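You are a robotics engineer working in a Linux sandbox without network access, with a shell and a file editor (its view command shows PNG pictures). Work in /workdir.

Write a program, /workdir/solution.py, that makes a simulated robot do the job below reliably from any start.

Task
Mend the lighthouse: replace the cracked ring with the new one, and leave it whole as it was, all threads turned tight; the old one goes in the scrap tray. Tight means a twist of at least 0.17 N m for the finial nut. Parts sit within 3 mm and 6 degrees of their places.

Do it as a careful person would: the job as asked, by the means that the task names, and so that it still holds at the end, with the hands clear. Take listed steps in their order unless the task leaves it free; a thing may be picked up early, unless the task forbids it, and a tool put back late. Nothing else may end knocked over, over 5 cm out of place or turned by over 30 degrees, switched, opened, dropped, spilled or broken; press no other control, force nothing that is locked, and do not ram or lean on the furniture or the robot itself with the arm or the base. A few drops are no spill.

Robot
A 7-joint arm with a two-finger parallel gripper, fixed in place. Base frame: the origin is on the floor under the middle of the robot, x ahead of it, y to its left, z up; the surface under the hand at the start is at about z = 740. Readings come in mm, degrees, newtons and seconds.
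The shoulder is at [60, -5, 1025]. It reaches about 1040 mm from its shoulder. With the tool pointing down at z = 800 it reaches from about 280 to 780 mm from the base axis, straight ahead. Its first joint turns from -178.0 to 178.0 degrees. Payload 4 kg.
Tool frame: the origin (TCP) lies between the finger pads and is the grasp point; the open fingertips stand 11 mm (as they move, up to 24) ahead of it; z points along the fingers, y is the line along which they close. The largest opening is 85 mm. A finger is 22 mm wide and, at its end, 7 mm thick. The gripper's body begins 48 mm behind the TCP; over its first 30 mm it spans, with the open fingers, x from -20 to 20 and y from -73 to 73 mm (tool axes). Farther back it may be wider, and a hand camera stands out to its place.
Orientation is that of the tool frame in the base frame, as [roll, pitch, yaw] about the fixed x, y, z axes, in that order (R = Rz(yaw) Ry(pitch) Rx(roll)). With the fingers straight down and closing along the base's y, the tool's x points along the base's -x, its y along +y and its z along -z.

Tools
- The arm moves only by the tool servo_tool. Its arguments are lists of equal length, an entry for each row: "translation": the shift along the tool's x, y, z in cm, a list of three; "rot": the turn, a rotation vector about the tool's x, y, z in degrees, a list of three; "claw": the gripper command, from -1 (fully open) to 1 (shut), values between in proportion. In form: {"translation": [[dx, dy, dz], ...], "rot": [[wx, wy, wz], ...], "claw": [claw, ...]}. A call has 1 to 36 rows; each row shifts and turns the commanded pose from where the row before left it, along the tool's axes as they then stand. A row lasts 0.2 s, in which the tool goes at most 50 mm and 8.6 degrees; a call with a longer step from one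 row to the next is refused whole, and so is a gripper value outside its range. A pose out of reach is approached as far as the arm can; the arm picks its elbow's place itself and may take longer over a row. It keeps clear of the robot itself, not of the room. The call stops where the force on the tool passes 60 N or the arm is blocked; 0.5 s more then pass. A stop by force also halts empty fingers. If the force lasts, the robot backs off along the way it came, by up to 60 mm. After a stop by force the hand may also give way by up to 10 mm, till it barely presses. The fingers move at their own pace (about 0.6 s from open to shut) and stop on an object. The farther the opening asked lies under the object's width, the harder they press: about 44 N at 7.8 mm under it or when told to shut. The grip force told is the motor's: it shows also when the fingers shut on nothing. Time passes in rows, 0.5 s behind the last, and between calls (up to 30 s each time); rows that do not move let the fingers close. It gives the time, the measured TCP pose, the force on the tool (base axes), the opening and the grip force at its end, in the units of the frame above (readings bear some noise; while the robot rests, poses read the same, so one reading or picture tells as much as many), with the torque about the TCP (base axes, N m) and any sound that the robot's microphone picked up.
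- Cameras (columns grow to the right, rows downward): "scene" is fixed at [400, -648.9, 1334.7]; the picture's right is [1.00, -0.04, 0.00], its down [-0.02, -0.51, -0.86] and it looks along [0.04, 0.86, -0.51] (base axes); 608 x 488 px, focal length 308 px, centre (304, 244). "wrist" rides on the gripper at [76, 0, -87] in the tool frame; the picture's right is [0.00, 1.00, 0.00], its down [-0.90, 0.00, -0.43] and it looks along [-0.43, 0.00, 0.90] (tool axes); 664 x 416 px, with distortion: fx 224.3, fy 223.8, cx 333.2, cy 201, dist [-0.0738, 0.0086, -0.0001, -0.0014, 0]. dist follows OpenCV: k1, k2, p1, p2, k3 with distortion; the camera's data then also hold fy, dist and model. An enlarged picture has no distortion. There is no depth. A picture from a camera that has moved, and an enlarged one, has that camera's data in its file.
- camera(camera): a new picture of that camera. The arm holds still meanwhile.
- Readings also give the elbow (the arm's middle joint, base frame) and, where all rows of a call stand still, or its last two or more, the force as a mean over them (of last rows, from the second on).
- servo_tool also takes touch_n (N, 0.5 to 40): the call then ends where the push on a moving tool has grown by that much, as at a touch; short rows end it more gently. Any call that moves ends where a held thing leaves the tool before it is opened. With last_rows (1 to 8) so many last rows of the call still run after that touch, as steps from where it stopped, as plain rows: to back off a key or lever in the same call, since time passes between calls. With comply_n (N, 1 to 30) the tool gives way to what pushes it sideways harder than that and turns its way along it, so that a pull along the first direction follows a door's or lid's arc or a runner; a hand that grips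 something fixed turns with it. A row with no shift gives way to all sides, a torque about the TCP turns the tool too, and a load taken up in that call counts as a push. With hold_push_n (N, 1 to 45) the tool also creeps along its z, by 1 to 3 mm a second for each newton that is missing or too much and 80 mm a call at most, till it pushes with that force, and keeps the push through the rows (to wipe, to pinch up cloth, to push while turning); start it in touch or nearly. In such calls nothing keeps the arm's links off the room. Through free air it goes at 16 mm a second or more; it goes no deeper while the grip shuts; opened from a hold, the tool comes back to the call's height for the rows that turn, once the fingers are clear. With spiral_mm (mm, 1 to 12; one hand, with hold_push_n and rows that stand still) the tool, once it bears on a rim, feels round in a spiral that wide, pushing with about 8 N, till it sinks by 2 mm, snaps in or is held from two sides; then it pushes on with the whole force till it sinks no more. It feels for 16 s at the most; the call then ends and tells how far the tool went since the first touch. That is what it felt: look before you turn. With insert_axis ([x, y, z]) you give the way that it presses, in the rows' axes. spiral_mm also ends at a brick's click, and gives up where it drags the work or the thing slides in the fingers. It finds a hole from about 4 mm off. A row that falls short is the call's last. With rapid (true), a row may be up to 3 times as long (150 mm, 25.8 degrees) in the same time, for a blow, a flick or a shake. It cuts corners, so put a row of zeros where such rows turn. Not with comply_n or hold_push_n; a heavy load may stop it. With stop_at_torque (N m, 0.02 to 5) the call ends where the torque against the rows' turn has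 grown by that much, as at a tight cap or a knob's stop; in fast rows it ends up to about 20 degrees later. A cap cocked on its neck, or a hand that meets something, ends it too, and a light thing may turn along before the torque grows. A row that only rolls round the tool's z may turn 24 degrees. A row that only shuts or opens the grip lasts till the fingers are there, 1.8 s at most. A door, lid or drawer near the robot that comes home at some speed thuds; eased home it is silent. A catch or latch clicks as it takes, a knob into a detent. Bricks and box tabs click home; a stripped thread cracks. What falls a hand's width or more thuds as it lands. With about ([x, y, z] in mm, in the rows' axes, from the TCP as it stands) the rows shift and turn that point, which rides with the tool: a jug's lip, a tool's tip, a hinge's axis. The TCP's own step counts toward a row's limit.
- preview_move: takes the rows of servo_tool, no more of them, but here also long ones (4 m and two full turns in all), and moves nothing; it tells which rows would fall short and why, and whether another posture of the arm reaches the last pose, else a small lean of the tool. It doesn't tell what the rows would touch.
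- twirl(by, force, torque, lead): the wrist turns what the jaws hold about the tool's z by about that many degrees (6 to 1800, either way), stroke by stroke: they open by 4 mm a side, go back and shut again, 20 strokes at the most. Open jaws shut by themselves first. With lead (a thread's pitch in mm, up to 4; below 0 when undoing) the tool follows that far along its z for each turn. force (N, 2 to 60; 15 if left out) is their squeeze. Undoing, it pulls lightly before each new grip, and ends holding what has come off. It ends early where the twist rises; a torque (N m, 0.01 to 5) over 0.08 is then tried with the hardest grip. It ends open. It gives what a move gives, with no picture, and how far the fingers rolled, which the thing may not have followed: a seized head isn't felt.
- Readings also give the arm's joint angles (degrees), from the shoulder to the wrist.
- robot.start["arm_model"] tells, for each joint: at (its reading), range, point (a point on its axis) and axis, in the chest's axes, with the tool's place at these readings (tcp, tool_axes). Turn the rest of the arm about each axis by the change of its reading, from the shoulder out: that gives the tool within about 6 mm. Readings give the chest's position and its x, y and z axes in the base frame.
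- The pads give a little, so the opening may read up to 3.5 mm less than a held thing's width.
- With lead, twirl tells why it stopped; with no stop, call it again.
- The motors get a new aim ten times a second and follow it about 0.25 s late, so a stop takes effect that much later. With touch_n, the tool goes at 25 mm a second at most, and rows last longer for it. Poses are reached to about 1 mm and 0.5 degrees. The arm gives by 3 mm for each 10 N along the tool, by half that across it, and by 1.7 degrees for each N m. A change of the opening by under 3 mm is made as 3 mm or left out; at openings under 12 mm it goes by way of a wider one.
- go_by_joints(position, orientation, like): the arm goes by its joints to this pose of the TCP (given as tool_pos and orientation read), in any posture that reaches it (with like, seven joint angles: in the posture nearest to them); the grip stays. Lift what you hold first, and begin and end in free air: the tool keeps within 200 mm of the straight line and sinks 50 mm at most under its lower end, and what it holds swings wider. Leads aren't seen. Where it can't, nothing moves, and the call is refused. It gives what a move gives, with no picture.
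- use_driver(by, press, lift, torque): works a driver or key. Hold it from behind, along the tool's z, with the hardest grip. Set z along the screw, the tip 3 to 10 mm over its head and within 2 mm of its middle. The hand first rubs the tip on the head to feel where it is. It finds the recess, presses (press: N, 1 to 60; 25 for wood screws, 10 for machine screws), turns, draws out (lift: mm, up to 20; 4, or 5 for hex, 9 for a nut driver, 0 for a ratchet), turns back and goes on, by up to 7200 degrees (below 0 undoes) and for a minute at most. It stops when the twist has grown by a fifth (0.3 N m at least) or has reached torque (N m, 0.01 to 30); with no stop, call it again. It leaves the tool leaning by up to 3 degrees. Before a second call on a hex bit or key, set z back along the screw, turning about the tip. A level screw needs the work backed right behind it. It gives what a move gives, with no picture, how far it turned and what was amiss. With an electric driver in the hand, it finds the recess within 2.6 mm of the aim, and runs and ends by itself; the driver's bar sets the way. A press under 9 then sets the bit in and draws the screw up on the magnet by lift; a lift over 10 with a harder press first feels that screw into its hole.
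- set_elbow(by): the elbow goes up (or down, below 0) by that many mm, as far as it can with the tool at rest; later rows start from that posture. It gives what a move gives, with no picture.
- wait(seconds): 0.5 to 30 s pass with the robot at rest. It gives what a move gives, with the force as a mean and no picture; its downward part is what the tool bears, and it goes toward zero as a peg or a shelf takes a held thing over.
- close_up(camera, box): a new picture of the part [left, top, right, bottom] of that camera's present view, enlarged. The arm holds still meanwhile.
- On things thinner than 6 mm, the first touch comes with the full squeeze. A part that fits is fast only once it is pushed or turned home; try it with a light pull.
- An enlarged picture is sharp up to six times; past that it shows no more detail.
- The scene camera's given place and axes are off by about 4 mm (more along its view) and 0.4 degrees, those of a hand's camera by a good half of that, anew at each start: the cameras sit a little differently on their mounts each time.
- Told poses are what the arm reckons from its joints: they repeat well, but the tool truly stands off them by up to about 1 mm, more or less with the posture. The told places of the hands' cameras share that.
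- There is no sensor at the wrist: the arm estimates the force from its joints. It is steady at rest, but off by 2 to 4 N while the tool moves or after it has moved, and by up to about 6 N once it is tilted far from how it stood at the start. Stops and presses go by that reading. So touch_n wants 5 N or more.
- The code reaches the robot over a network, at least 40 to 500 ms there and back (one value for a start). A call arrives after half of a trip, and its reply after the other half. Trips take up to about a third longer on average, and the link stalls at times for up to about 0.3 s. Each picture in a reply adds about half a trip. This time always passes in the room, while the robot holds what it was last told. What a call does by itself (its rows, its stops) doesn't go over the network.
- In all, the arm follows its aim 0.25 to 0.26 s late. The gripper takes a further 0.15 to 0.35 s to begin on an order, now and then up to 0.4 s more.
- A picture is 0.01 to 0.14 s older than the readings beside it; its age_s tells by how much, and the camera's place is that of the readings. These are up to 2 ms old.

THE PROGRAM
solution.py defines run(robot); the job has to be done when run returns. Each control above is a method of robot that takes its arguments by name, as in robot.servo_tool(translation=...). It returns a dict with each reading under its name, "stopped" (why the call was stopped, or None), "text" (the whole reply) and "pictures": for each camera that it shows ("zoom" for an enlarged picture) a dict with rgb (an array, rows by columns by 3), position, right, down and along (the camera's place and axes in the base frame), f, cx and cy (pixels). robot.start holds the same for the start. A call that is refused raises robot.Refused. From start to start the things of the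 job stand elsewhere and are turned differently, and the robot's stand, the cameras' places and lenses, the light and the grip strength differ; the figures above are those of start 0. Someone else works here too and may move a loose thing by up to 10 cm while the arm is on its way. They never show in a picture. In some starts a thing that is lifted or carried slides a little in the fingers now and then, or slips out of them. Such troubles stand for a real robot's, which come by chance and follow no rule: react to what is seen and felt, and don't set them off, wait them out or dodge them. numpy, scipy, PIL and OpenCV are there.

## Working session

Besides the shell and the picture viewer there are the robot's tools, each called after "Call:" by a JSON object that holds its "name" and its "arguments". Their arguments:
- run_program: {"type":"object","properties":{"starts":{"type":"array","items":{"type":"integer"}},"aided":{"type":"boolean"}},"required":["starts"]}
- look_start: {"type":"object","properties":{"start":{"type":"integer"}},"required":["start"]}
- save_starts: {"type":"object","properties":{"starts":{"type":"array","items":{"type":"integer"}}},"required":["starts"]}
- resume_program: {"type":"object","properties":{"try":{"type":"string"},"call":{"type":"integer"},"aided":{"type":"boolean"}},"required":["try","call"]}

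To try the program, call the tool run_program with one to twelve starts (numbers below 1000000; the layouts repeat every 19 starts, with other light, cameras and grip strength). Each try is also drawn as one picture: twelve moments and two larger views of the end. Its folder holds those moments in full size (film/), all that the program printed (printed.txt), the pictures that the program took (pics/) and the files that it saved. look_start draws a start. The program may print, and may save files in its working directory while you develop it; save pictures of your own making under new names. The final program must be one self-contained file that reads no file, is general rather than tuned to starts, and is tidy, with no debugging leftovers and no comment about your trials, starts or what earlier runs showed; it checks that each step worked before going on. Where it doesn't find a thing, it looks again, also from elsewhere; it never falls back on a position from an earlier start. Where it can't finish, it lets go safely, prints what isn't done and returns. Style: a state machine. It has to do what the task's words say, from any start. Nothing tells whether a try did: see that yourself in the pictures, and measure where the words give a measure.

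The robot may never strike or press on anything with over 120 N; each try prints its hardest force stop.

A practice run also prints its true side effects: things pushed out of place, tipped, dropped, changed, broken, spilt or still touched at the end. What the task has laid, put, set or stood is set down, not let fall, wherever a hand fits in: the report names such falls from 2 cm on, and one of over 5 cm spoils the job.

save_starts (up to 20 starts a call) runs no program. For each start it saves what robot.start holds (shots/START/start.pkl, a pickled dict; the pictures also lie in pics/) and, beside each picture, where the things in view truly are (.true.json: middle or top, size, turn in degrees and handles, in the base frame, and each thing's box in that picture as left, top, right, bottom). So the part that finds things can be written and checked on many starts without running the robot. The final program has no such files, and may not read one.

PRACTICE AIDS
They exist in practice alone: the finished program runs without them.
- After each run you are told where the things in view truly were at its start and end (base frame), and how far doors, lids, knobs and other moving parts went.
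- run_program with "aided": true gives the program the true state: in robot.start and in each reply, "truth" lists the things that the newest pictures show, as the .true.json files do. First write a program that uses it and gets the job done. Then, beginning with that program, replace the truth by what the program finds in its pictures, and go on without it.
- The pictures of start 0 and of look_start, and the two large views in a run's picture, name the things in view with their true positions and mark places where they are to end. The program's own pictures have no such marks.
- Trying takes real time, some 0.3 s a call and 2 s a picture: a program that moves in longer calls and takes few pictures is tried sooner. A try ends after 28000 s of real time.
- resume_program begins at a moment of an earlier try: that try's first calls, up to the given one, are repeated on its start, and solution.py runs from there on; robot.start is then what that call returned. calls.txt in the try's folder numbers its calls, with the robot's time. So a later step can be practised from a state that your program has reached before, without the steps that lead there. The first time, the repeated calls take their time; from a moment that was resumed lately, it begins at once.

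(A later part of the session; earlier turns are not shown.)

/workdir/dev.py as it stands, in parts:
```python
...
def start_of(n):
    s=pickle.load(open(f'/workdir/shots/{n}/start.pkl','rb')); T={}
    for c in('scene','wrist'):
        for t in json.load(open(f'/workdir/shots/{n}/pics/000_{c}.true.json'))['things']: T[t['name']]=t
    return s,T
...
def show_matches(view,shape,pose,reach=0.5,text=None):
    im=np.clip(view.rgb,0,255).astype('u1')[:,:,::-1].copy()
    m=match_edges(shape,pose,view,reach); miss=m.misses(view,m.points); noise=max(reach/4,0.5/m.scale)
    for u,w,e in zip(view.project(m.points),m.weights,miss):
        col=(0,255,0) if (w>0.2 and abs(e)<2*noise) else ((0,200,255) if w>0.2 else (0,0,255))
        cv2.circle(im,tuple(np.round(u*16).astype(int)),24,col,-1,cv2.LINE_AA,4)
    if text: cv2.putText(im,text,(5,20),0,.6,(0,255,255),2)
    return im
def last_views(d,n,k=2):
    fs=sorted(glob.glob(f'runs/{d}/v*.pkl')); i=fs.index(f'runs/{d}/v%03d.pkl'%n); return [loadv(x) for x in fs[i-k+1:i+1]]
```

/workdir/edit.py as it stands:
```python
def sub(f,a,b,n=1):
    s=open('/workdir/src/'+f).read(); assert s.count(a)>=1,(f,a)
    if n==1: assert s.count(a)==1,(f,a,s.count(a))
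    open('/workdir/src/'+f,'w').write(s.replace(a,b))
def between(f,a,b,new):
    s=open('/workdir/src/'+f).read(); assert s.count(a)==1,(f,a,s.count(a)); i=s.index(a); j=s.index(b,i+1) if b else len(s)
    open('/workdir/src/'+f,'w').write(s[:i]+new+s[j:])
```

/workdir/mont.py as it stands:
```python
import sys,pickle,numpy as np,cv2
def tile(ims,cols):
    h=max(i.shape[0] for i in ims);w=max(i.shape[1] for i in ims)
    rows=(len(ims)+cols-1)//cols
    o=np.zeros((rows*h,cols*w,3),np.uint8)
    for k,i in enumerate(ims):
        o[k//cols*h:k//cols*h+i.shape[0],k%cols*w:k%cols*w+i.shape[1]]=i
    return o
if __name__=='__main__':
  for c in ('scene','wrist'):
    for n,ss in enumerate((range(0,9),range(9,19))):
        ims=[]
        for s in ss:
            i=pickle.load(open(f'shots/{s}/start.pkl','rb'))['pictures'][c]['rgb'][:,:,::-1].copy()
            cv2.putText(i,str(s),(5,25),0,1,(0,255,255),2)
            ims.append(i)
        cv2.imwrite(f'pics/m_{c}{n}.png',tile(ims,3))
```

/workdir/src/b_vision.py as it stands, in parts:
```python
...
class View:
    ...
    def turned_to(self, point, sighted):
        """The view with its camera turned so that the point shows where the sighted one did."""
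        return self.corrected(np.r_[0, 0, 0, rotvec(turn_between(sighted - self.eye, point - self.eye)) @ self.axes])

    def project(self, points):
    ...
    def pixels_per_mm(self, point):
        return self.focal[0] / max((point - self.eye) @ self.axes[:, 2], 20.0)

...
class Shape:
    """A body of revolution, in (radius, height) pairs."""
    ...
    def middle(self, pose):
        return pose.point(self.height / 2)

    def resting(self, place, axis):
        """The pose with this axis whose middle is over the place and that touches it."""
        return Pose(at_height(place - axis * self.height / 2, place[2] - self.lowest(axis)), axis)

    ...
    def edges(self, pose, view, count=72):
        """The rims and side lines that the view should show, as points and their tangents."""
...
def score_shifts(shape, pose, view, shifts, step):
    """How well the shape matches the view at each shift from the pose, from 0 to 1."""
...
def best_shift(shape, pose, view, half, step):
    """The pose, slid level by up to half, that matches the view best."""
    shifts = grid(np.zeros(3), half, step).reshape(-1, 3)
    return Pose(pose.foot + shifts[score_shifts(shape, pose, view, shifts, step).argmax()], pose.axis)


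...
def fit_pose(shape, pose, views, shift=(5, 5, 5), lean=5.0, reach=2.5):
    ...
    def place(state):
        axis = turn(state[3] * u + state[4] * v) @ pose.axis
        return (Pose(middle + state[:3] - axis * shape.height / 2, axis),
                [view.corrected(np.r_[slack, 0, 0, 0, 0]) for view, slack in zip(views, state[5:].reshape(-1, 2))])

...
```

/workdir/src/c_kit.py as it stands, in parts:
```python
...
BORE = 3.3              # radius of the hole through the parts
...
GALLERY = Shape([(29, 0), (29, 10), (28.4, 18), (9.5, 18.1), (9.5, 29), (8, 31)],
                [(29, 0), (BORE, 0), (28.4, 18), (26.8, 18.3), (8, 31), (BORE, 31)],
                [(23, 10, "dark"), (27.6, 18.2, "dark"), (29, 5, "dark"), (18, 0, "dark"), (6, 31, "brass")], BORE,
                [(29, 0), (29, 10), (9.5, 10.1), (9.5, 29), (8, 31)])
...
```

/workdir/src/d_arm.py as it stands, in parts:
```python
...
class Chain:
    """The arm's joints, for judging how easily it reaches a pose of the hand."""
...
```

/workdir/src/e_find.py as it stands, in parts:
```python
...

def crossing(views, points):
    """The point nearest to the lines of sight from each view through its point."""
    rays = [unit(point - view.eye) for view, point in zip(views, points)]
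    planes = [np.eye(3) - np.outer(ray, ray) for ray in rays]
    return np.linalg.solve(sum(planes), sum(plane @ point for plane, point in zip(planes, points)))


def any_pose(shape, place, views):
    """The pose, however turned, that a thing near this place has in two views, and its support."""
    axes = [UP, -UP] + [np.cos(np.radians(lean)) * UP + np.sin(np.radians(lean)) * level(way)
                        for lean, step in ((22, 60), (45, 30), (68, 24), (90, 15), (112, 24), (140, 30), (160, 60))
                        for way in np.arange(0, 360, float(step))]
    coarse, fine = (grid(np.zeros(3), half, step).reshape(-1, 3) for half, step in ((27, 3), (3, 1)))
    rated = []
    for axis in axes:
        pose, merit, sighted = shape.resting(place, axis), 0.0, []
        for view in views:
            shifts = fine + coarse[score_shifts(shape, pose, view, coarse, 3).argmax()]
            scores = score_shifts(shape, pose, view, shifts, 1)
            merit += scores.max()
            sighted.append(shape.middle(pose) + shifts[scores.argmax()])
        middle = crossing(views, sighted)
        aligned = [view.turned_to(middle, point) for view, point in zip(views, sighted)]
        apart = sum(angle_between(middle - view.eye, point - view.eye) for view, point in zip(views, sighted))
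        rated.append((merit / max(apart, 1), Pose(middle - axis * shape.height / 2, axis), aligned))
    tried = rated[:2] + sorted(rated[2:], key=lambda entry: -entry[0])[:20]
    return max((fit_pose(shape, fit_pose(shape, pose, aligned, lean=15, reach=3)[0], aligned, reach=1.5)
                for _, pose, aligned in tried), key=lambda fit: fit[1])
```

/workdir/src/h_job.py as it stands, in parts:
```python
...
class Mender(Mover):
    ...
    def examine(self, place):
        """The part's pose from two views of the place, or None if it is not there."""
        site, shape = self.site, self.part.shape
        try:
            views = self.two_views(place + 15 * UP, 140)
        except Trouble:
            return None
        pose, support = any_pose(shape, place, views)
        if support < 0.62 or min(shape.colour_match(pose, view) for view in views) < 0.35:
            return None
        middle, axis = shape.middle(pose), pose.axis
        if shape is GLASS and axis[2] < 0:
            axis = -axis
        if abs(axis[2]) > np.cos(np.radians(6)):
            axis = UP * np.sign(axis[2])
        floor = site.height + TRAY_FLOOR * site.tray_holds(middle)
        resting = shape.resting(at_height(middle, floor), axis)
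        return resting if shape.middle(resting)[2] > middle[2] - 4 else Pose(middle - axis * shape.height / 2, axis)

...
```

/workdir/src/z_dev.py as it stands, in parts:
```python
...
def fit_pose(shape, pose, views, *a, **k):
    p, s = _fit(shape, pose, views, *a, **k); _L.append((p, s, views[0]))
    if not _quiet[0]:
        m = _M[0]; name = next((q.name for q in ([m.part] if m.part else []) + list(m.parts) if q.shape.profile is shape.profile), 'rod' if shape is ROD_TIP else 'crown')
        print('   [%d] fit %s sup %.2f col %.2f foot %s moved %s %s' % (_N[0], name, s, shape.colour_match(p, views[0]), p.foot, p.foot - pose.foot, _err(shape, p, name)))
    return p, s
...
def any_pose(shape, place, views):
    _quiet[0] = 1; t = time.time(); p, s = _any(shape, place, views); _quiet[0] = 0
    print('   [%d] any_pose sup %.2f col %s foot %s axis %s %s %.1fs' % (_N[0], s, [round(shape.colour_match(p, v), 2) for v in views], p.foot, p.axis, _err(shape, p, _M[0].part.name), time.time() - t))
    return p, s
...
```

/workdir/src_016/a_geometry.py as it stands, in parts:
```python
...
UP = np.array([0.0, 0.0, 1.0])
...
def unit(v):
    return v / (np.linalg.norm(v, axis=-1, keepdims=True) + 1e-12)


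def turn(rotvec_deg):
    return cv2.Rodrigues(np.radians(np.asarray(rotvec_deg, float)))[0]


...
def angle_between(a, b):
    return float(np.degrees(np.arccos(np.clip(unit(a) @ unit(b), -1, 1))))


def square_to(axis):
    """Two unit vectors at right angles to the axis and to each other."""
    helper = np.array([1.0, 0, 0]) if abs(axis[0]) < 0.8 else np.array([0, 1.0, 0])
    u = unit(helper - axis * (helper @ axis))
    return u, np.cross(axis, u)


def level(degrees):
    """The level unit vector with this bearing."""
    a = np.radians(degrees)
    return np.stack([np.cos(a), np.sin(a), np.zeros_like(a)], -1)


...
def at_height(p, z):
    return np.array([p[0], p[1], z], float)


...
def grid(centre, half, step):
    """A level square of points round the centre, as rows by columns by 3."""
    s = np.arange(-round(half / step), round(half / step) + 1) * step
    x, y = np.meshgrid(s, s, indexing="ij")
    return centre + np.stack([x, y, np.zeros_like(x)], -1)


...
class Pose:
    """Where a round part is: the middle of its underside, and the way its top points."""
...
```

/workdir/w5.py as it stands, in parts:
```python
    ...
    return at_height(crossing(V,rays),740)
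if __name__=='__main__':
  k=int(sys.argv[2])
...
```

```bash
cd /workdir && python - <<'E'
import glob,re
for d in sorted(glob.glob('runs/01[5-8]_*')):
    try: L=open(d+'/log.txt').read().split('\n')
    except: continue
    for i,l in enumerate(L):
        if 'slipped out' in l and not any(x.startswith('DROP') for x in L[i-3:i]):
            j=max(k for k in range(i) if L[k].startswith('=='))
            nxt=[x for x in L[i:i+40] if 'any_pose' in x and float(x.split()[3])>0.62 or ' see ' in x and ' ok ' in x][:1]
            print(d[5:],L[j][3:40],'|',re.sub(r' F \[.*?\]','',L[i-1])[6:130],'|',nxt[0][3:120] if nxt else '')
E
cat runs/018_start104/calls.txt | sed -n 1,5p
```

```text
015_start0 [166] t=516.5 lift_off cracked ring   | [175] servo_tool t=539.0 tcp [647.0, 259.3, 885.2] w 37.4: stopped in row 8: the held thing left the tool; the commanded pos | 
016_start1 [300] t=653.8 pick_up finial nut  sta | 4] see finial nut ok sup 0.95 col 0.72 foot [394.98 215.97 740.02] moved [-0.02 -0.01 -0.  ] err [-0. -0.  0.] lean 0.0/0 | [331] any_pose sup 0.97 col [0.68, 0.75] foot [397.07 217.74 739.64] axis [ 0. -0.  1.] err [-0.9  0.7 -0.4] lean 0.3
016_start10 [314] t=650.5 start_nut finial nut  s | [315] servo_tool t=651.8 tcp [444.5, 116.8, 909.0] w 14.8: stopped in row 4: the held thing left the tool; the commanded pos | [405] any_pose sup 0.90 col [0.6, 0.6] foot [485.65 171.61 751.91] axis [-0.58 -0.81 -0.  ] err [ 0.7 -0.1 -1.1] lean
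016_start3 [84] t=357.4 lift_off lantern roof  s | [95] servo_tool t=376.1 tcp [548.8, 110.7, 961.0] w 33.6: stopped in row 6: the held thing left the tool; the commanded pose | [99] see lantern roof ok sup 1.00 col 0.99 foot [549.58 116.29 911.22] moved [-0.39  0.42  0.82] err [0.6 0.3 1.2] le
016_start6 [123] t=436.7 lift_off lamp gallery   | [134] servo_tool t=458.8 tcp [599.2, 162.3, 978.6] w 46.5: stopped in row 17: the held thing left the tool; the commanded po | [138] see lamp gallery ok sup 0.97 col 0.97 foot [600.65 166.42 873.09] moved [ 0.25  1.05 -1.64] err [-0.3  0.4 -0.4
016_start8 [68] t=334.6 set_aside finial nut  st | [69] servo_tool t=337.2 tcp [265.3, -396.5, 983.3] w 15.2: heard: thud / stopped in row 7: the held thing left the tool; the | [94] any_pose sup 0.70 col [0.61, 0.69] foot [ 224.37 -448.03  753.06] axis [-0.21  0.98 -0.  ] err [-2.1 -1.3  0. ] 
016_start8 [330] t=779.4 set_aside finial nut  s | [334] servo_tool t=783.3 tcp [246.2, -427.7, 846.8] w 15.5: stopped in row 4: the held thing left the tool; the commanded po | [409] any_pose sup 0.64 col [0.57, 0.78] foot [ 246.31 -450.39  740.54] axis [-0.02 -0.    1.  ] err [-0.9  1.6  0.5]
017_start8 [79] t=345.1 set_aside finial nut  st | [81] servo_tool t=349.2 tcp [266.3, -395.3, 886.3] w 14.3: heard: thud / stopped in row 4: the held thing left the tool; the | [101] any_pose sup 0.95 col [0.73, 0.67] foot [ -38.56 -487.22  740.17] axis [-0.01 -0.01  1.  ] err [ 0.3 -0.3  0.2]
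018_start104 [183] t=528.6 thread new ring  stack  | [184] servo_tool t=530.1 tcp [410.4, 72.2, 909.5] w 37.1: stopped in row 4: the held thing left the tool; the commanded pose | [194] any_pose sup 0.97 col [0.99, 1.0] foot [406.6   79.02 740.89] axis [0. 0. 1.] err [0.6 0.  0.9] lean 0.1/0 18.6
1 4.3 s servo_tool
2 5.5 s set_elbow
3 6.5 s servo_tool
4 6.8 s close_up
5 7.6 s close_up
```

```bash
cd /workdir && for s in 106 111 112; do echo "--- $s"; awk '/^DROP lamp/{p=1} p' runs/018_start$s/log.txt | grep -v 'set_elbow\|go_by' | cut -c1-170 | head -16; done
```

```text
--- 106
DROP lamp gallery at [526. -34. 818.] in SET_ASIDE
set_aside, lamp gallery: it slipped out of the fingers
== [134] t=432.6 find lamp gallery  stack 2
   [138] part_guesses [([602.0, 170.0], 0.29), ([596.0, 130.0], 0.29), ([500.0, -59.0], 0.24), ([494.0, 143.0], 0.23)]
   [144] any_pose sup 0.53 col [0.88, 0.78] foot [524.78 -39.74 770.94] axis [-0.88 -0.48 -0.03] err [0.2 0.8 0.6] lean 91.4/79 24.1s
   [147] part_guesses [([600.0, 150.0], 0.39), ([589.0, 132.0], 0.3), ([493.0, -51.0], 0.27), ([518.0, 131.0], 0.22)]
   [154] any_pose sup 0.47 col [0.88, 0.67] foot [607.45 147.9  764.71] axis [-0.96  0.3   0.01] err [ 81.6 200.5  -5.1] lean 89.3/79 19.3s
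   [157] part_guesses [([163.0, -81.0], 0.32), ([163.0, 19.0], 0.29), ([525.0, 195.0], 0.26), ([510.0, -50.0], 0.25)]
      [158] servo_tool t=501.4 tcp [26.2, 195.2, 1081.6] w 73.3 F [0.2, -2.3, -1.5]: out of reach, approached as far as the arm can: row 14 (row 14: the ar
   [163] part_guesses [([504.0, -51.0], 0.28), ([584.0, 208.0], 0.26), ([576.0, 138.0], 0.25), ([544.0, 234.0], 0.24)]
   [170] any_pose sup 0.44 col [0.64, 0.61] foot [504.3  144.77 781.22] axis [-1.    0.    0.05] err [-22.2 192.8  12. ] lean 87.1/79 26.5s
   [173] part_guesses [([478.0, 175.0], 0.35), ([478.0, 160.0], 0.33), ([592.0, 179.0], 0.25), ([478.0, 228.0], 0.24)]
   [180] any_pose sup 0.41 col [0.55, 0.41] foot [564.23 104.28 784.33] axis [-1.   -0.01 -0.01] err [ 37.7 152.1  14.2] lean 90.5/79 39.9s
   [183] part_guesses [([513.0, -47.0], 0.4), ([159.0, 10.0], 0.25), ([160.0, 39.0], 0.25), ([153.0, 165.0], 0.25)]
   [190] any_pose sup 0.36 col [0.77, 0.66] foot [520.23 216.74 770.  ] axis [ 0.14 -0.28 -0.95] err [ 11.4 260.4 -14.7] lean 161.9/79 23.7s
   [194] part_guesses [([443.0, -558.0], 0.31), ([721.0, -235.0], 0.28), ([558.0, 85.0], 0.27), ([585.0, 133.0], 0.26)]
--- 111
DROP lamp gallery at [550. 194. 957.] in THREAD
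thread, lamp gallery: it slipped out of the fingers
== [447] t=817.1 find lamp gallery  stack 2
   [451] see lamp gallery NO sup 0.16 col 0.67 foot [551.38 216.87 874.51] moved [1.95 0.93 0.29] err [   3.4 -128.1  120. ] lean 0.0/79
   [454] part_guesses [([549.0, 345.0], 0.41), ([600.0, 167.0], 0.28), ([600.0, 200.0], 0.27), ([482.0, 189.0], 0.21)]
   [460] any_pose sup 0.52 col [0.91, 0.88] foot [561.83 357.19 765.84] axis [-0.71 -0.71  0.03] err [ 2.9  1.2 -3.7] lean 88.2/79 25.8s
   [463] part_guesses [([548.0, 346.0], 0.41), ([587.0, 176.0], 0.26), ([772.0, -58.0], 0.24), ([753.0, -96.0], 0.23)]
   [469] any_pose sup 0.30 col [0.72, 0.37] foot [523.12 109.7  771.45] axis [ 0.24  0.91 -0.35] err [ -21.1 -221.3   -3.9] lean 110.3/79 25.3s
   [472] part_guesses [([161.0, 53.0], 0.3), ([591.0, 168.0], 0.26), ([160.0, 42.0], 0.26), ([159.0, -2.0], 0.24)]
   [479] any_pose sup 0.38 col [1.0, 0.7] foot [581.24 181.29 760.82] axis [ 1.   -0.    0.03] err [  48.7 -163.8   -8.8] lean 88.4/79 22.3s
   [482] part_guesses [([567.0, 286.0], 0.37), ([541.0, 284.0], 0.32), ([762.0, -75.0], 0.32), ([545.0, 346.0], 0.25)]
   [488] any_pose sup 0.32 col [0.71, 0.86] foot [544.88 266.06 753.12] axis [-0.08  0.94 -0.34] err [ -4.4 -64.4 -22.2] lean 109.9/79 23.0s
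   [491] part_guesses [([161.0, 236.0], 0.26), ([488.0, 229.0], 0.25), ([559.0, 252.0], 0.23), ([548.0, 345.0], 0.23)]
   [498] any_pose sup 0.25 col [0.97, 0.58] foot [502.42 177.86 778.49] axis [ 0.73  0.68 -0.08] err [ -34.3 -156.6    7.3] lean 94.5/79 27.0s
   [501] part_guesses [([160.0, -5.0], 0.27), ([159.0, -25.0], 0.27), ([158.0, -84.0], 0.24), ([160.0, -73.0], 0.23)]
   [508] any_pose sup 0.31 col [0.27, 0.47] foot [585.92 -82.57 759.56] axis [-0.74  0.55  0.39] err [  26.5 -419.1   -4.4] lean 66.9/79 30.1s
--- 112
DROP lamp gallery at [484.  41. 957.] in SET_ASIDE
set_aside, lamp gallery: it slipped out of the fingers
== [141] t=424.2 find lamp gallery  stack 2
   [145] part_guesses [([498.0, 58.0], 0.57), ([204.0, 14.0], 0.28), ([644.0, 79.0], 0.27), ([205.0, -73.0], 0.24)]
   [152] any_pose sup 0.85 col [0.88, 0.76] foot [502.36  58.73 746.  ] axis [-0.2  -0.    0.98] err [-0.8 -0.3  0.2] lean 11.8/12 13.0s
== [152] t=439.9 lift_off narrow band  stack 2
   [156] see narrow band ok sup 1.00 col 1.00 foot [600.13 116.95 849.03] moved [0.14 0.77 1.07] err [0.1 1.  1. ] lean 0.0/0
== [161] t=465.5 set_aside narrow band  stack 1
   plan set the narrow band down cost 3 (array([623.25, -89.11, 768.81]), 'heading 72 tilt 39')
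      [165] servo_tool t=474.1 tcp [623.2, -89.3, 768.4] w 44.0 F [1.9, 0.4, 0.7]: stopped in row 13: the force on the tool changed by as much as was ask
   [168] see narrow band ok sup 0.89 col 1.00 foot [625.4  -83.38 739.96] moved [0.53 0.58 0.  ] err [ 0.4  0.6 -0. ] lean 0.0/0
== [169] t=476.6 lift_off cracked ring  stack 1
   [174] see cracked ring ok sup 1.00 col 1.00 foot [600.81 116.57 824.57] moved [0.83 0.38 2.61] err [-0.2  0.6  2.6] lean 0.0/0
== [179] t=494.0 scrap cracked ring  stack 0
   [182] tray_in ((array([594.98, 281.18, 739.96]), np.float64(10.0), 0.8196616768836975), None)
   [183] tray_in ((array([594.98, 281.18, 739.96]), np.float64(10.0), 0.8189857602119446), None)
```

```bash
cd /workdir && awk '/^== /{p=($0 ~ /new ring/)} p' runs/018_start111/log.txt | grep -v 'set_elbow\|go_by' | sed 's/stopped in row.*//' | cut -c1-170 | head -40; echo; awk '/^== /{p=($0 ~ /pick_up lamp/)} p' runs/018_start112/log.txt | cut -c1-250 | head; awk '/^pick_up, lamp/{p=1} p' runs/018_start112/log.txt | grep -v 'set_elbow\|go_by' | cut -c1-170 | head -8
```

```text
== [35] t=37.5 find new ring  stack 6
   [39] part_guesses [([502.0, -11.0], 0.27), ([739.0, -134.0], 0.26), ([819.0, 228.0], 0.26), ([831.0, -88.0], 0.2)]
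   [46] any_pose sup 0.96 col [1.0, 1.0] foot [501.84 -20.66 740.16] axis [ 0. -0.  1.] err [-1.1  0.3  0.2] lean 0.1/0 25.6s
== [178] t=462.2 pick_up new ring  stack 0
   plan take the new ring cost 22 (array([501.03, -14.79, 767.71]), 'heading -82 tilt 39')
   [183] see new ring ok sup 0.74 col 1.00 foot [502.2  -20.64 740.22] moved [0.35 0.03 0.  ] err [-0.8  0.4  0.2] lean 0.0/0
== [188] t=480.0 thread new ring  stack 0
   [193] see new ring ok sup 0.97 col 1.00 foot [549.72 168.19 958.94] moved [-0.1  -0.27  1.29] err [-0.4  0.2  1.9] lean 0.6/0
   [194] fit rod sup 0.97 col 1.00 foot [549.25 215.86 930.22] moved [ 0.    0.03 -0.  ] 
      [201] servo_tool t=499.5 tcp [550.0, 209.9, 967.9] w 48.0 F [-2.1, -0.9, 0.2]: 
      [202] servo_tool t=500.6 tcp [549.9, 209.5, 967.8] w 48.0 F [-2.0, -1.3, -0.4]: 
      [210] servo_tool t=507.7 tcp [550.8, 209.1, 967.6] w 48.0 F [-2.0, -2.0, -0.5]: 
      [211] servo_tool t=508.9 tcp [550.8, 209.4, 967.6] w 48.0 F [-2.0, -1.5, -0.1]: 
      [214] servo_tool t=512.0 tcp [549.4, 210.2, 967.9] w 48.0 F [-1.2, -1.6, -0.1]: 
      [215] servo_tool t=513.2 tcp [549.3, 210.2, 967.9] w 48.0 F [-1.3, -1.5, 0.3]: 
      [221] servo_tool t=518.2 tcp [549.3, 208.3, 973.5] w 46.8 F [-0.7, -2.0, 0.1]: 
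      [222] servo_tool t=519.3 tcp [549.3, 208.3, 973.5] w 46.8 F [-0.8, -1.4, -0.2]: 
      [224] servo_tool t=521.3 tcp [549.8, 210.5, 973.4] w 46.8 F [-1.1, -1.5, 0.2]: 
      [225] servo_tool t=522.4 tcp [549.8, 210.5, 973.4] w 46.8 F [-1.0, -1.1, 0.6]: 
      [233] servo_tool t=528.9 tcp [549.1, 210.0, 973.2] w 46.8 F [-0.4, -1.8, 1.2]: 
      [234] servo_tool t=530.0 tcp [549.1, 209.9, 973.2] w 46.8 F [-0.2, -1.7, 1.7]: 
      [242] servo_tool t=536.6 tcp [550.4, 208.4, 973.2] w 46.8 F [-1.6, -1.5, 2.0]: 
      [243] servo_tool t=537.7 tcp [550.4, 208.3, 973.2] w 46.8 F [-1.1, -1.1, 2.0]: 
      [248] servo_tool t=542.0 tcp [552.0, 209.4, 973.2] w 46.8 F [-0.9, -1.5, 1.4]: 
      [249] servo_tool t=543.1 tcp [552.0, 209.3, 973.2] w 46.8 F [-0.7, -2.0, 1.6]: 
      [255] servo_tool t=548.1 tcp [551.2, 210.7, 973.1] w 46.8 F [-1.0, -1.4, 1.8]: 
      [256] servo_tool t=549.2 tcp [551.3, 210.8, 973.1] w 46.8 F [-0.9, -1.7, 2.0]: 
      [258] servo_tool t=551.2 tcp [550.1, 211.5, 973.4] w 46.8 F [0.0, -2.0, 1.1]: 
      [259] servo_tool t=552.4 tcp [550.0, 211.4, 973.4] w 46.8 F [0.3, -1.6, 0.4]: 
      [261] servo_tool t=554.3 tcp [548.7, 211.2, 973.4] w 46.8 F [-0.2, -2.1, 0.3]: 
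      [262] servo_tool t=555.4 tcp [548.7, 211.1, 973.4] w 46.8 F [0.0, -1.2, 0.4]: 
      [264] servo_tool t=557.4 tcp [547.7, 209.9, 973.4] w 46.8 F [0.1, -1.0, 0.8]: 
      [265] servo_tool t=558.5 tcp [547.6, 209.9, 973.4] w 46.8 F [-0.2, -1.1, 0.6]: 
      [267] servo_tool t=560.5 tcp [547.4, 208.7, 973.2] w 46.8 F [-0.6, -0.3, 1.3]: 
      [268] servo_tool t=561.6 tcp [547.4, 208.7, 973.2] w 46.8 F [-0.8, -0.8, 1.1]: 
      [271] servo_tool t=564.4 tcp [548.6, 207.5, 973.3] w 46.8 F [-1.2, -1.4, 1.3]: 
      [272] servo_tool t=565.5 tcp [548.5, 207.5, 973.3] w 46.8 F [-0.9, -1.1, 1.0]: 
      [280] servo_tool t=572.0 tcp [550.2, 206.7, 973.0] w 46.8 F [-1.2, -1.8, 0.5]: 
      [281] servo_tool t=573.1 tcp [550.1, 206.8, 973.0] w 46.8 F [-1.0, -2.1, 0.3]: 
      [283] servo_tool t=575.1 tcp [551.3, 208.1, 973.2] w 46.8 F [-1.2, -1.6, 0.9]: 

== [257] t=613.5 pick_up lamp gallery  stack 2
   plan take the lamp gallery cost 140 (array([495.14,  54.91, 769.66]), 'heading 59 tilt 44')
      [260] servo_tool t=625.8 tcp [542.9, 81.1, 977.4] w 73.7 F [-1.5, 1.2, -1.9]: out of reach, approached as far as the arm can: row 30 (row 30: joint 
      [261] servo_tool t=626.7 tcp [542.8, 81.1, 982.0] w 73.7 F [-0.5, 1.0, -1.4]: out of reach, approached as far as the arm can: row 1 (row 1: joint 6 
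pick_up, lamp gallery: the hand fell short of its pose
pick_up, lamp gallery: the hand fell short of its pose
== [261] t=626.7 find lamp gallery  stack 2
   [266] part_guesses [([498.0, 59.0], 0.61), ([209.0, 18.0], 0.29), ([209.0, 11.0], 0.27), ([209.0, -69.0], 0.26)]
   [273] any_pose sup 0.56 col [0.86, 0.49] foot [502.23  58.18 741.75] axis [-0.06  0.03  1.  ] err [ 1.3 -0.4 -3.8] lean 3.8/12 39.7s
   [276] part_guesses [([500.0, 58.0], 0.57), ([198.0, 24.0], 0.26), ([214.0, 91.0], 0.26), ([643.0, 64.0], 0.26)]
   [283] any_pose sup 0.43 col [0.61, 0.73] foot [193.4   38.96 740.49] axis [0.93 0.   0.36] err [-292.2  -20.   -14.9] lean 68.7/12 31.9s
   [286] part_guesses [([497.0, 60.0], 0.49), ([649.0, 103.0], 0.36), ([635.0, 81.0], 0.28), ([618.0, 43.0], 0.21)]
   [294] any_pose sup 0.34 col [0.99, 0.68] foot [635.66  91.65 744.96] axis [ 1.   -0.06 -0.04] err [151.1  31.8 -16.6] lean 92.1/12 27.1s
```

```bash
cd /workdir && awk '/^== /{p=($0 ~ /new ring/)} p' runs/018_start111/log.txt | grep -v 'set_elbow\|go_by' | sed 's/stopped in row.*//' | cut -c1-170 | sed -n 43,70p; grep -n "" runs/018_start111/calls.txt | sed -n 194,202p | tr '\n' ';'; grep "^ *\[26[01]\]" runs/018_start112/log.txt | cut -c100-300; grep 'set_elbow \[' runs/018_start112/log.txt | tail -n +5 | head -4 | cut -c1-200; python - <<'E'
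import glob,re,collections
c=collections.Counter()
for d in sorted(glob.glob('/workdir/runs/01[6-8]_*')):
    st=None
    for l in open(d+'/log.txt'):
        if l.startswith('=='):
            if st: c[st,n]+=1
            st=' '.join(l.split()[3:6]) if ' thread ' in l or 'start_nut' in l else None; n=0
        elif st and 'changed by as much' in l and float(re.search(r'tcp \[.*?, .*?, (.*?)\]',l)[1])>(950 if 'nut' not in st else 964.5): n+=1
for k in sorted(c): print(k,c[k],end='; ')
E
```

```text
== [285] t=577.4 thread new ring  stack 0
   [289] see new ring ok sup 0.75 col 1.00 foot [549.17 173.88 952.01] moved [-0.23  5.13 -4.58] err [-0.9 -0.   4. ] lean 0.5/2
   [290] fit rod sup 0.97 col 1.00 foot [549.28 215.88 930.22] moved [ 0.03  0.02 -0.  ] 
      [299] servo_tool t=596.6 tcp [549.3, 204.0, 856.8] w 46.8 F [0.4, -1.2, 2.2]: 
      [300] servo_tool t=597.8 tcp [549.1, 203.9, 856.6] w 46.8 F [0.0, -0.7, 1.0]: 
   [306] see new ring ok sup 1.00 col 0.99 foot [549.07 215.22 826.36] moved [-0.21 -0.66  4.14] err [-1.   0.2  4.4] lean 0.4/0
194:194 492.3 s close_up;195:195 493.7 s servo_tool;196:196 494.8 s servo_tool;197:197 495.6 s servo_tool;198:198 496.3 s servo_tool;199:199 497.1 s servo_tool;200:200 497.8 s servo_tool;201:201 499.5 s servo_tool;202:202 500.6 s servo_tool;pproached as far as the arm can: row 30 (row 30: joint 
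pproached as far as the arm can: row 1 (row 1: joint 6 
      [45] set_elbow [456.3, 152.4, 1082.3] [3.3, 17.7, -25.1, 80.5, 7.7, 83.8, -11.1] -> [3.1, 17.6, -25.1, 80.6, 7.5, 83.6, -11.0] [184.9, 1.0, 1427.0]
      [50] set_elbow [599.4, 116.7, 996.4] [-5.0, 39.9, -35.1, 64.7, 21.7, 81.6, 50.9] -> [7.1, 36.0, -9.5, 65.6, 5.6, 79.0, 61.6] [304.9, 25.0, 1366.1]
      [87] set_elbow [445.6, 115.7, 982.2] [-13.7, 21.4, -41.3, 98.6, 15.4, 65.6, 125.5] -> [-7.2, 19.5, -31.8, 98.6, 11.2, 65.0, 129.8] [195.1, -23.0, 1423.1]
      [98] set_elbow [598.1, 110.1, 980.4] [-23.8, 35.9, -24.0, 85.5, -29.2, 59.1, 96.8] -> [-17.1, 34.2, -12.8, 85.9, -36.4, 62.0, 102.2] [283.2, -75.0, 1374.2]
('start_nut finial nut', 0) 2; ('start_nut finial nut', 1) 22; ('start_nut finial nut', 2) 4; ('thread lamp gallery', 0) 32; ('thread lantern roof', 0) 26; ('thread narrow band', 0) 30; ('thread narrow band', 2) 1; ('thread narrow band', 3) 1; ('thread new ring', 0) 29; ('thread new ring', 1) 2; ('thread new ring', 32) 1; 
```

```bash
cd /workdir && cat > w6.py <<'E'
from dev import *
import re
def logged(d,n):
    l=[x for x in open(f'runs/{d}/log.txt') if f'[{n}] any_pose' in x][0]
    m=re.search(r'foot \[(.*?)\] axis \[(.*?)\]',l); return Pose(np.array(m[1].split(),float),unit(np.array(m[2].split(),float)))
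if __name__=='__main__':
  ims=[]
  for d,n in (('018_start106',144),('018_start111',460),('018_start112',273),('018_start112',152)):
    vs=last_views(d,n); p=logged(d,n)
    for v in vs:
        q,s=fit_pose(GALLERY,p,[v],shift=(2,2,2),lean=8); im=show_matches(v,GALLERY,q,0.6); c=v.project(GALLERY.middle(q)).astype(int); h=int(55*v.pixels_per_mm(q.foot))
        im=cv2.getRectSubPix(im,(2*h,2*h),tuple(map(float,c))); im=cv2.resize(im,(400,400)); cv2.putText(im,'%.2f'%s,(5,20),0,.6,(0,255,255),2); ims.append(im)
  cv2.imwrite('pics/gal.png',np.vstack([np.hstack(ims[:4]),np.hstack(ims[4:])]))
E
python w6.py; python -c "
from dev import *
print(Chain(start_of(0)[0]).limits)"
```

```text
[[-175.  175.]
 [-126.  126.]
 [-175.  175.]
 [   2.  145.]
 [-175.  175.]
 [-117.  117.]
 [-175.  175.]]
```

View /workdir/pics/gal.png

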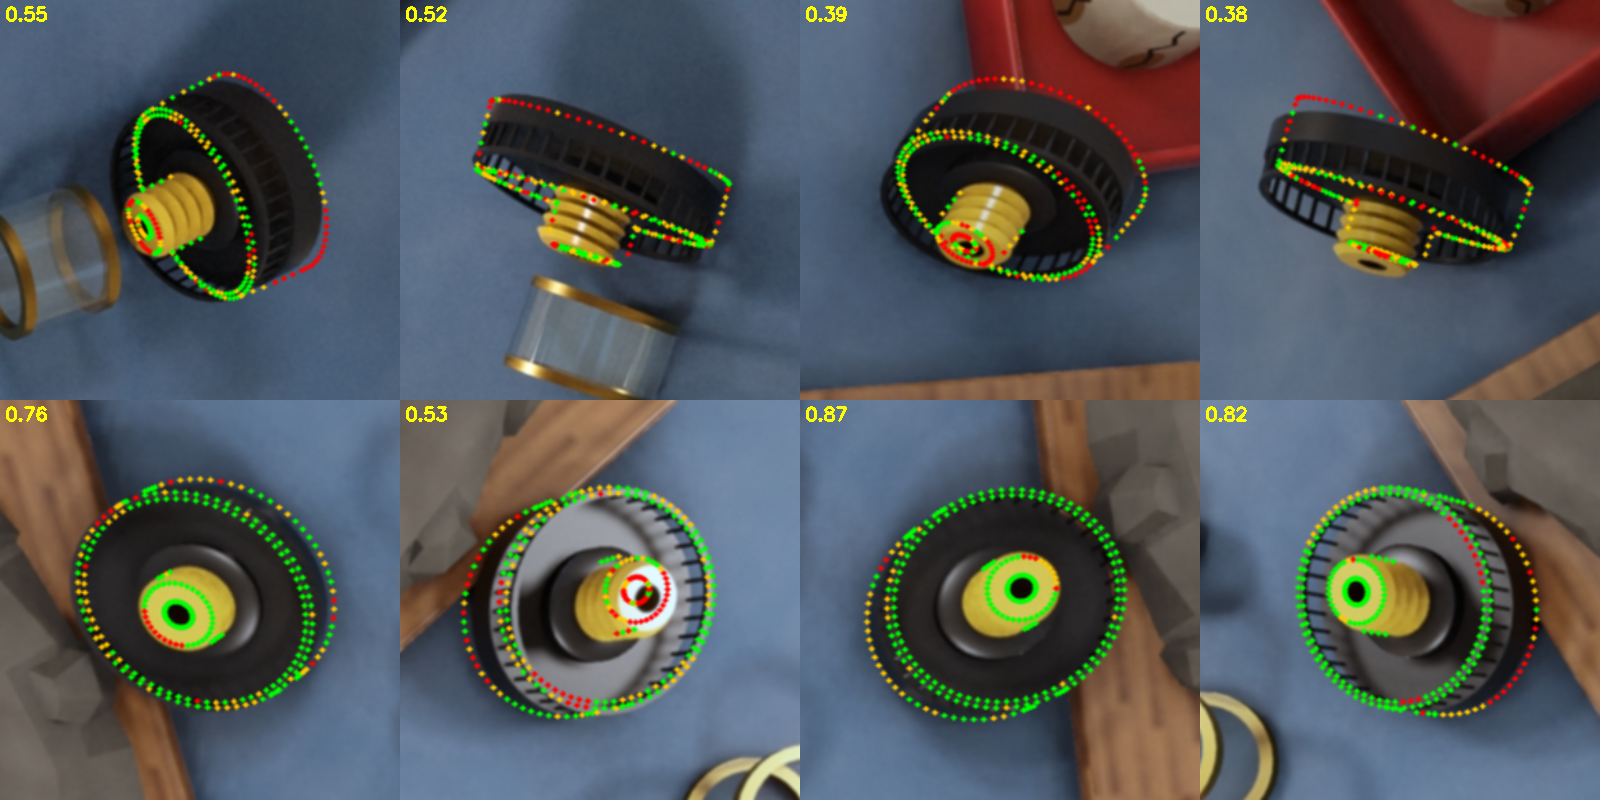

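```bash
cd /workdir && cat > w7.py <<'E'
from w6 import *
G=Shape([(27,0),(29,10),(28.4,18),(10,18.1),(10,29),(8,31)],[(27,0),(BORE,0),(29,10),(28.4,18),(26.8,18.3),(8,31),(BORE,31)],GALLERY.patches,BORE,[(27,0),(29,10),(10,10.1),(10,29),(8,31)])
ims=[]
for d,n,way in (('018_start106',144,-151),('018_start111',460,-135)):
    vs=last_views(d,n); c=np.array(vs[0].T['lamp gallery']['centre'])
    for v in vs:
        best=None
        for w in range(way-20,way+21,5):
            ax=np.cos(np.radians(79))*UP+np.sin(np.radians(79))*level(w); p=Pose(c-15.5*ax,ax)
            p=best_shift(G,p,v,5,1)
            q,s=fit_pose(G,p,[v],shift=(2,2,0.5),lean=2)
            if not best or s>best[1]: best=q,s,w
        q,s,w=best; print(d,s,w,q.lean,G.middle(q)-c,v.pixels_per_mm(q.foot))
        k=3; cc=v.project(G.middle(q)); h=int(40*v.pixels_per_mm(q.foot))
        im=(np.clip(v.rgb/255,0,1)**0.55*255).astype('u1')[:,:,::-1].copy(); M=np.array([[400/h,0,400-cc[0]*400/h],[0,400/h,400-cc[1]*400/h]])
        im=cv2.warpAffine(im,M,(800,800),flags=cv2.INTER_CUBIC); pts,_=G.edges(q,v)
        for u in v.project(pts): cv2.circle(im,tuple((M@[*u,1]).round().astype(int)),2,(0,0,255),-1)
        ims.append(im)
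cv2.imwrite('pics/gal.png',np.vstack([np.hstack(ims[:2]),np.hstack(ims[2:])]))
E
python w7.py
```

```text
018_start106 0.8484848484848485 -156 78.38770595204373 [-1.75 -0.21 -0.19] 2.840185995644229
018_start106 0.7210031347962382 -151 78.69113069105303 [-0.69  1.58 -0.07] 2.814341888419946
018_start111 0.8353293413173652 -125 78.4174458256877 [-1.49 -0.88 -0.25] 2.84353793702963
018_start111 0.7318611987381703 -125 78.78754986405869 [-0.97 -0.48 -0.17] 2.8166480584593
```

View /workdir/pics/gal.png

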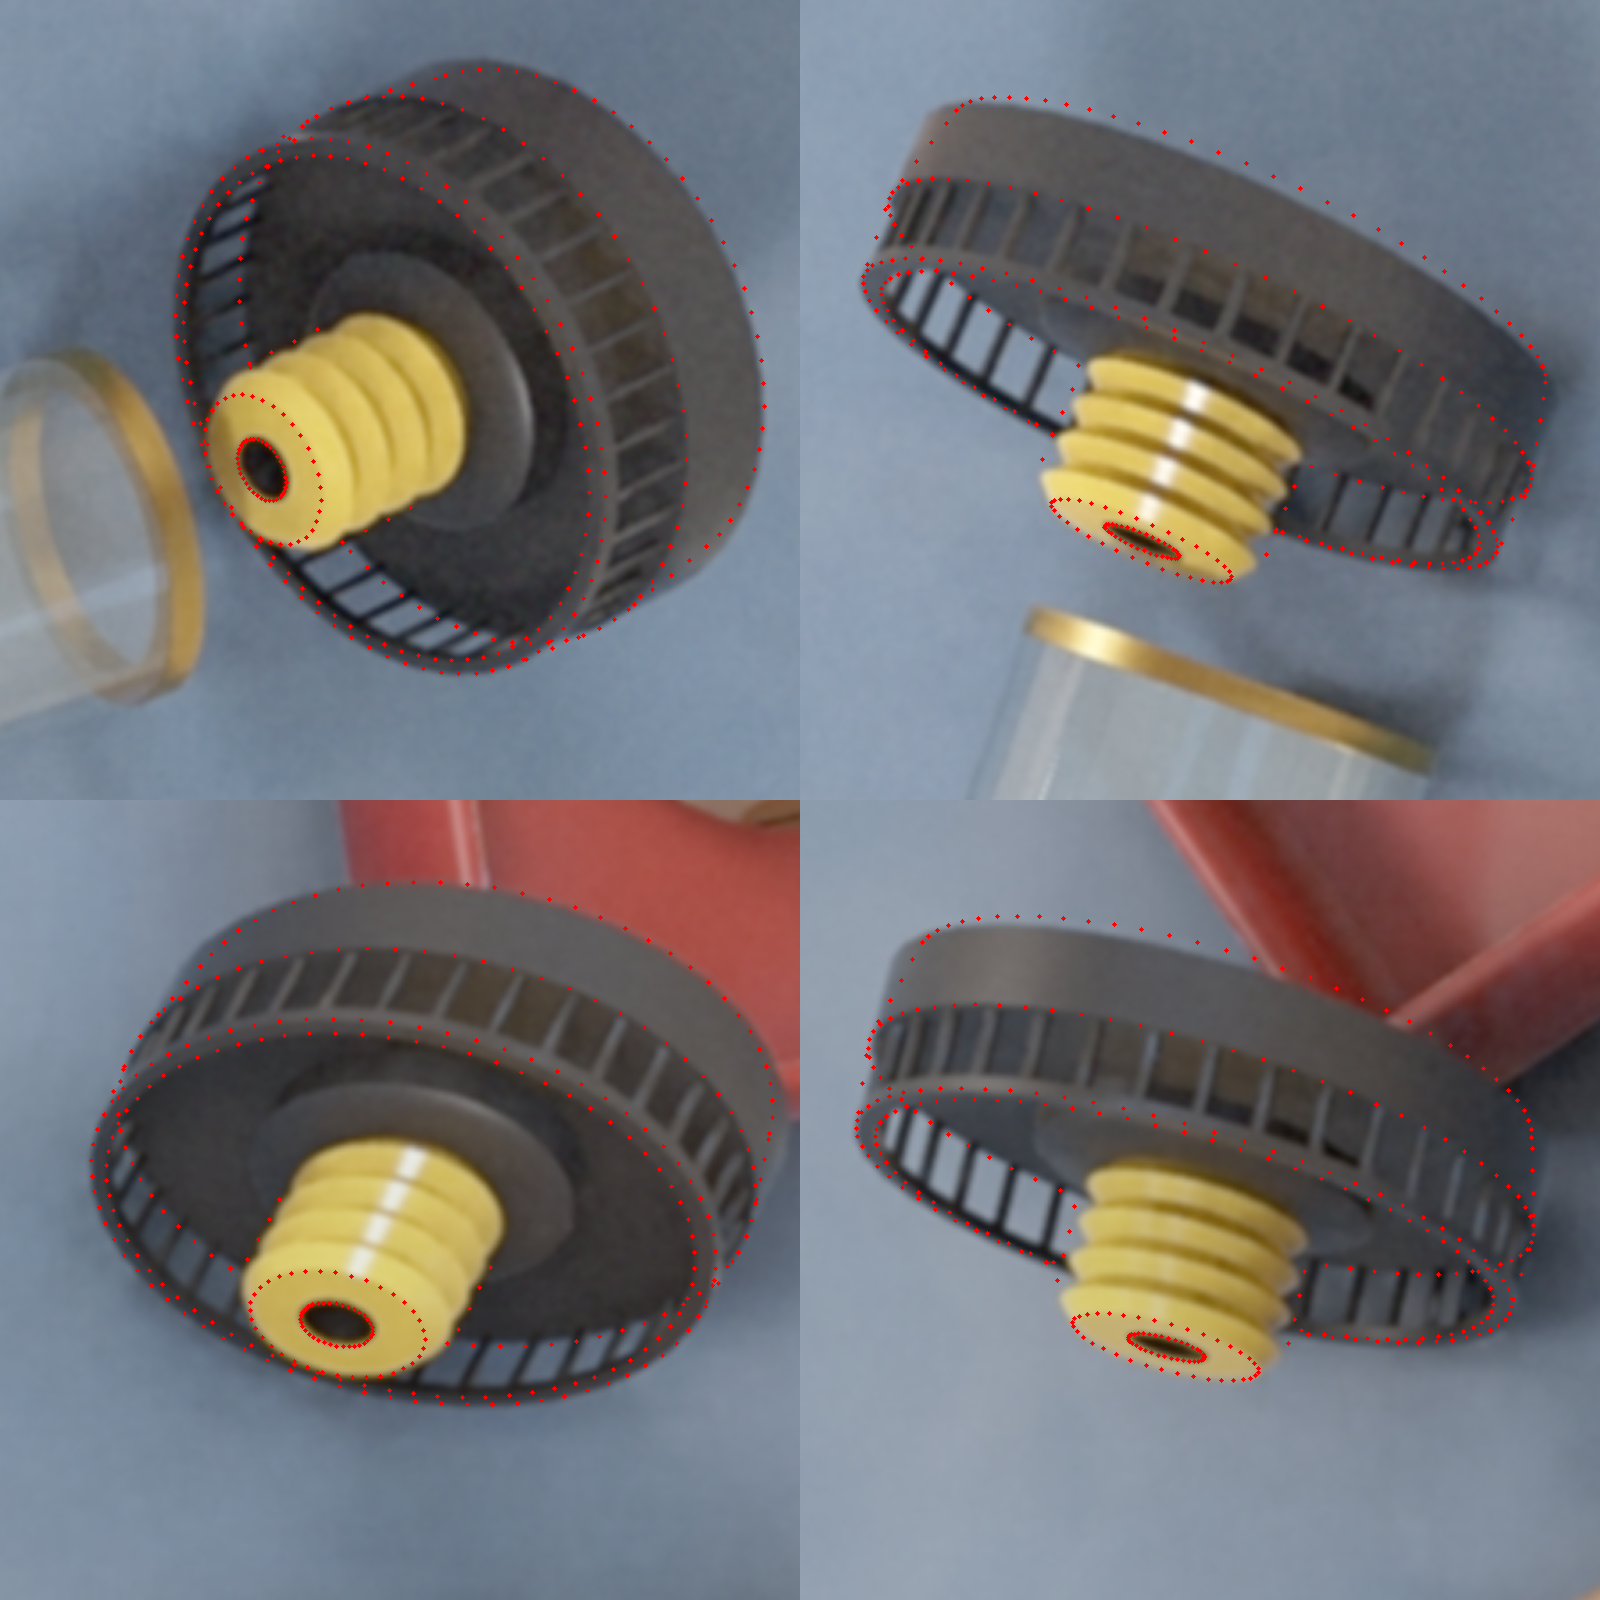

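```bash
cd /workdir && cat > w8.py <<'E'
from w6 import *
prof=[(21,0),(29,2),(29,10),(28.4,18),(9.4,18.1),(9.4,29),(8,31)]
solid=[(21,0),(29,2),(29,10),(14,10.1),(14,15),(9.3,17),(9.3,29),(8,31)]
V={'a':[(29,2),(BORE,0),(28.4,18),(26.8,18.3),(8,31),(BORE,31)],
   'b':[(29,2),(29,10),(BORE,0),(28.4,18),(26.8,18.3),(9.4,29),(BORE,31)],
   'c':[(29,2),(BORE,0),(28.4,18),(26.8,18.3),(9.4,29),(9.4,18.5),(BORE,31)],
   'd':[(29,2),(29,10),(BORE,0),(28.4,18),(9.4,29),(9.4,18.5),(BORE,31)],}
cases=[('018_start106',144),('018_start111',460),('018_start112',273),('018_start112',152),('018_start106',154),('018_start106',170),('018_start111',479)]
for k in sys.argv[1:]:
    G=Shape(prof,V[k],GALLERY.patches,BORE,solid); out=[]
    for d,n in cases:
        vs=last_views(d,n); c=np.array(vs[0].T['lamp gallery']['centre']); lp=GALLERY.middle(logged(d,n))
        p,s=any_pose(G,at_height(lp,740)+[4,-3,0],vs); out.append('%.2f/%.0f/%.1f'%(s,p.lean,np.linalg.norm(G.middle(p)-c)))
    print(k,out,flush=True)
E
export OMP_NUM_THREADS=1; (python w8.py a b &  python w8.py c d; wait)
```

```text
a ['0.57/91/3.3', '0.60/74/3.0', '0.89/12/1.0', '0.91/12/0.8', '0.49/91/207.5', '0.32/112/200.4', '0.40/90/172.5']
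c ['0.55/90/3.7', '0.54/87/2.2', '0.51/160/14.2', '0.86/12/1.0', '0.49/89/210.8', '0.44/88/207.7', '0.39/93/161.5']
b ['0.57/70/3.9', '0.56/72/4.5', '0.54/166/14.6', '0.91/12/0.9', '0.48/91/205.5', '0.30/113/194.0', '0.34/92/159.0']
d ['0.56/92/3.7', '0.53/72/4.3', '0.55/163/9.7', '0.68/8/1.7', '0.48/143/191.2', '0.43/89/207.8', '0.33/91/170.4']
```

```bash
cd /workdir && python - <<'E'
from edit import *
between('e_find.py','def any_pose(','# ------------------------------------------------------------- the bench' if False else None,'''def sight(shape, middle, axis, views, half):
    """Slide the shape to its best match in each view; gives the merit, its pose and the views in line."""
    coarse, fine = (grid(np.zeros(3), *size).reshape(-1, 3) for size in ((half, 3), (3, 1)))
    pose, merit, sighted = shape.centred(middle, axis), 0.0, []
    for view in views:
        shifts = fine + coarse[score_shifts(shape, pose, view, coarse, 3).argmax()]
        scores = score_shifts(shape, pose, view, shifts, 1)
        merit += scores.max()
        sighted.append((view, middle + shifts[scores.argmax()]))
    middle = crossing(sighted)
    apart = sum(angle_between(middle - view.eye, point - view.eye) for view, point in sighted)
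    return (merit / max(apart, 1), shape.centred(middle, axis),
            [view.turned_to(middle, point) for view, point in sighted])


def any_pose(shape, place, views):
    """The pose, however turned, that a thing near this place has in two views, and its support."""
    def best_fit(sightings):
        return max((fit_pose(shape, fit_pose(shape, pose, aligned, lean=15, reach=3)[0], aligned, reach=1.5)
                    for _, pose, aligned in sightings), key=lambda fit: fit[1])

    axes = [UP, -UP] + [turn(lean * level(way)) @ UP for lean in (22, 45, 68, 90, 112, 135, 158)
                        for way in np.arange(0, 360, 16 / np.sin(np.radians(lean)) ** 1.3)]
    rated = [sight(shape, shape.middle(shape.resting(place, axis)), axis, views, 27) for axis in axes]
    best = best_fit(rated[:2] + sorted(rated[2:], key=lambda entry: -entry[0])[:20])
    for step in 11, 7:
        middle, axis, (u, v) = shape.middle(best[0]), best[0].axis, square_to(best[0].axis)
        nearby = [turn(step * (x * u + y * v)) @ axis for x, y in product((-1, 0, 1), repeat=2)]
        best = max(best, best_fit(sight(shape, middle, axis, views, 6) for axis in nearby), key=lambda fit: fit[1])
    return best


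''')
between('e_find.py','def crossing(','def sight(','''def crossing(sighted):
    """The point nearest to the lines of sight of these (view, point) pairs."""
    rays = [(unit(point - view.eye), point) for view, point in sighted]
    planes = [(np.eye(3) - np.outer(ray, ray), point) for ray, point in rays]
    return np.linalg.solve(sum(plane for plane, _ in planes), sum(plane @ point for plane, point in planes))


''')
sub('b_vision.py','''    def resting(self''','''    def centred(self, middle, axis):
        return Pose(middle - axis * self.height / 2, axis)

    def resting(self''')
sub('b_vision.py','return (Pose(middle + state[:3] - axis * shape.height / 2, axis),','return (shape.centred(middle + state[:3], axis),')
sub('h_job.py','else Pose(middle - axis * shape.height / 2, axis)','else shape.centred(middle, axis)')
E
tail -c 200 src/e_find.py; head -3 src/f_site.py; export OMP_NUM_THREADS=1; time (python w8.py a b &  python w8.py c d; wait)
```

```text
x * u + y * v)) @ axis for x, y in product((-1, 0, 1), repeat=2)]
        best = max(best, best_fit(sight(shape, middle, axis, views, 6) for axis in nearby), key=lambda fit: fit[1])
    return best


# ---------------------------------------------------------------- the bench and the grips

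class Site:
a ['0.87/78/1.3', '0.85/78/1.6', '0.88/12/0.9', '0.92/12/0.8', '0.50/89/216.1', '0.55/89/194.6', '0.46/91/163.5']
c ['0.82/78/1.3', '0.77/78/1.6', '0.50/137/16.5', '0.86/12/1.0', '0.53/78/203.0', '0.52/89/198.4', '0.42/92/175.6']
b ['0.53/132/11.9', '0.86/78/1.6', '0.59/11/6.6', '0.91/12/0.9', '0.48/135/192.6', '0.46/90/209.2', '0.33/111/173.8']
d ['0.80/78/1.3', '0.81/78/1.5', '0.65/167/14.9', '0.83/12/0.9', '0.46/89/219.0', '0.49/89/197.6', '0.39/93/175.5']
real	2m54.332s
user	5m42.001s
sys	0m0.156s
```

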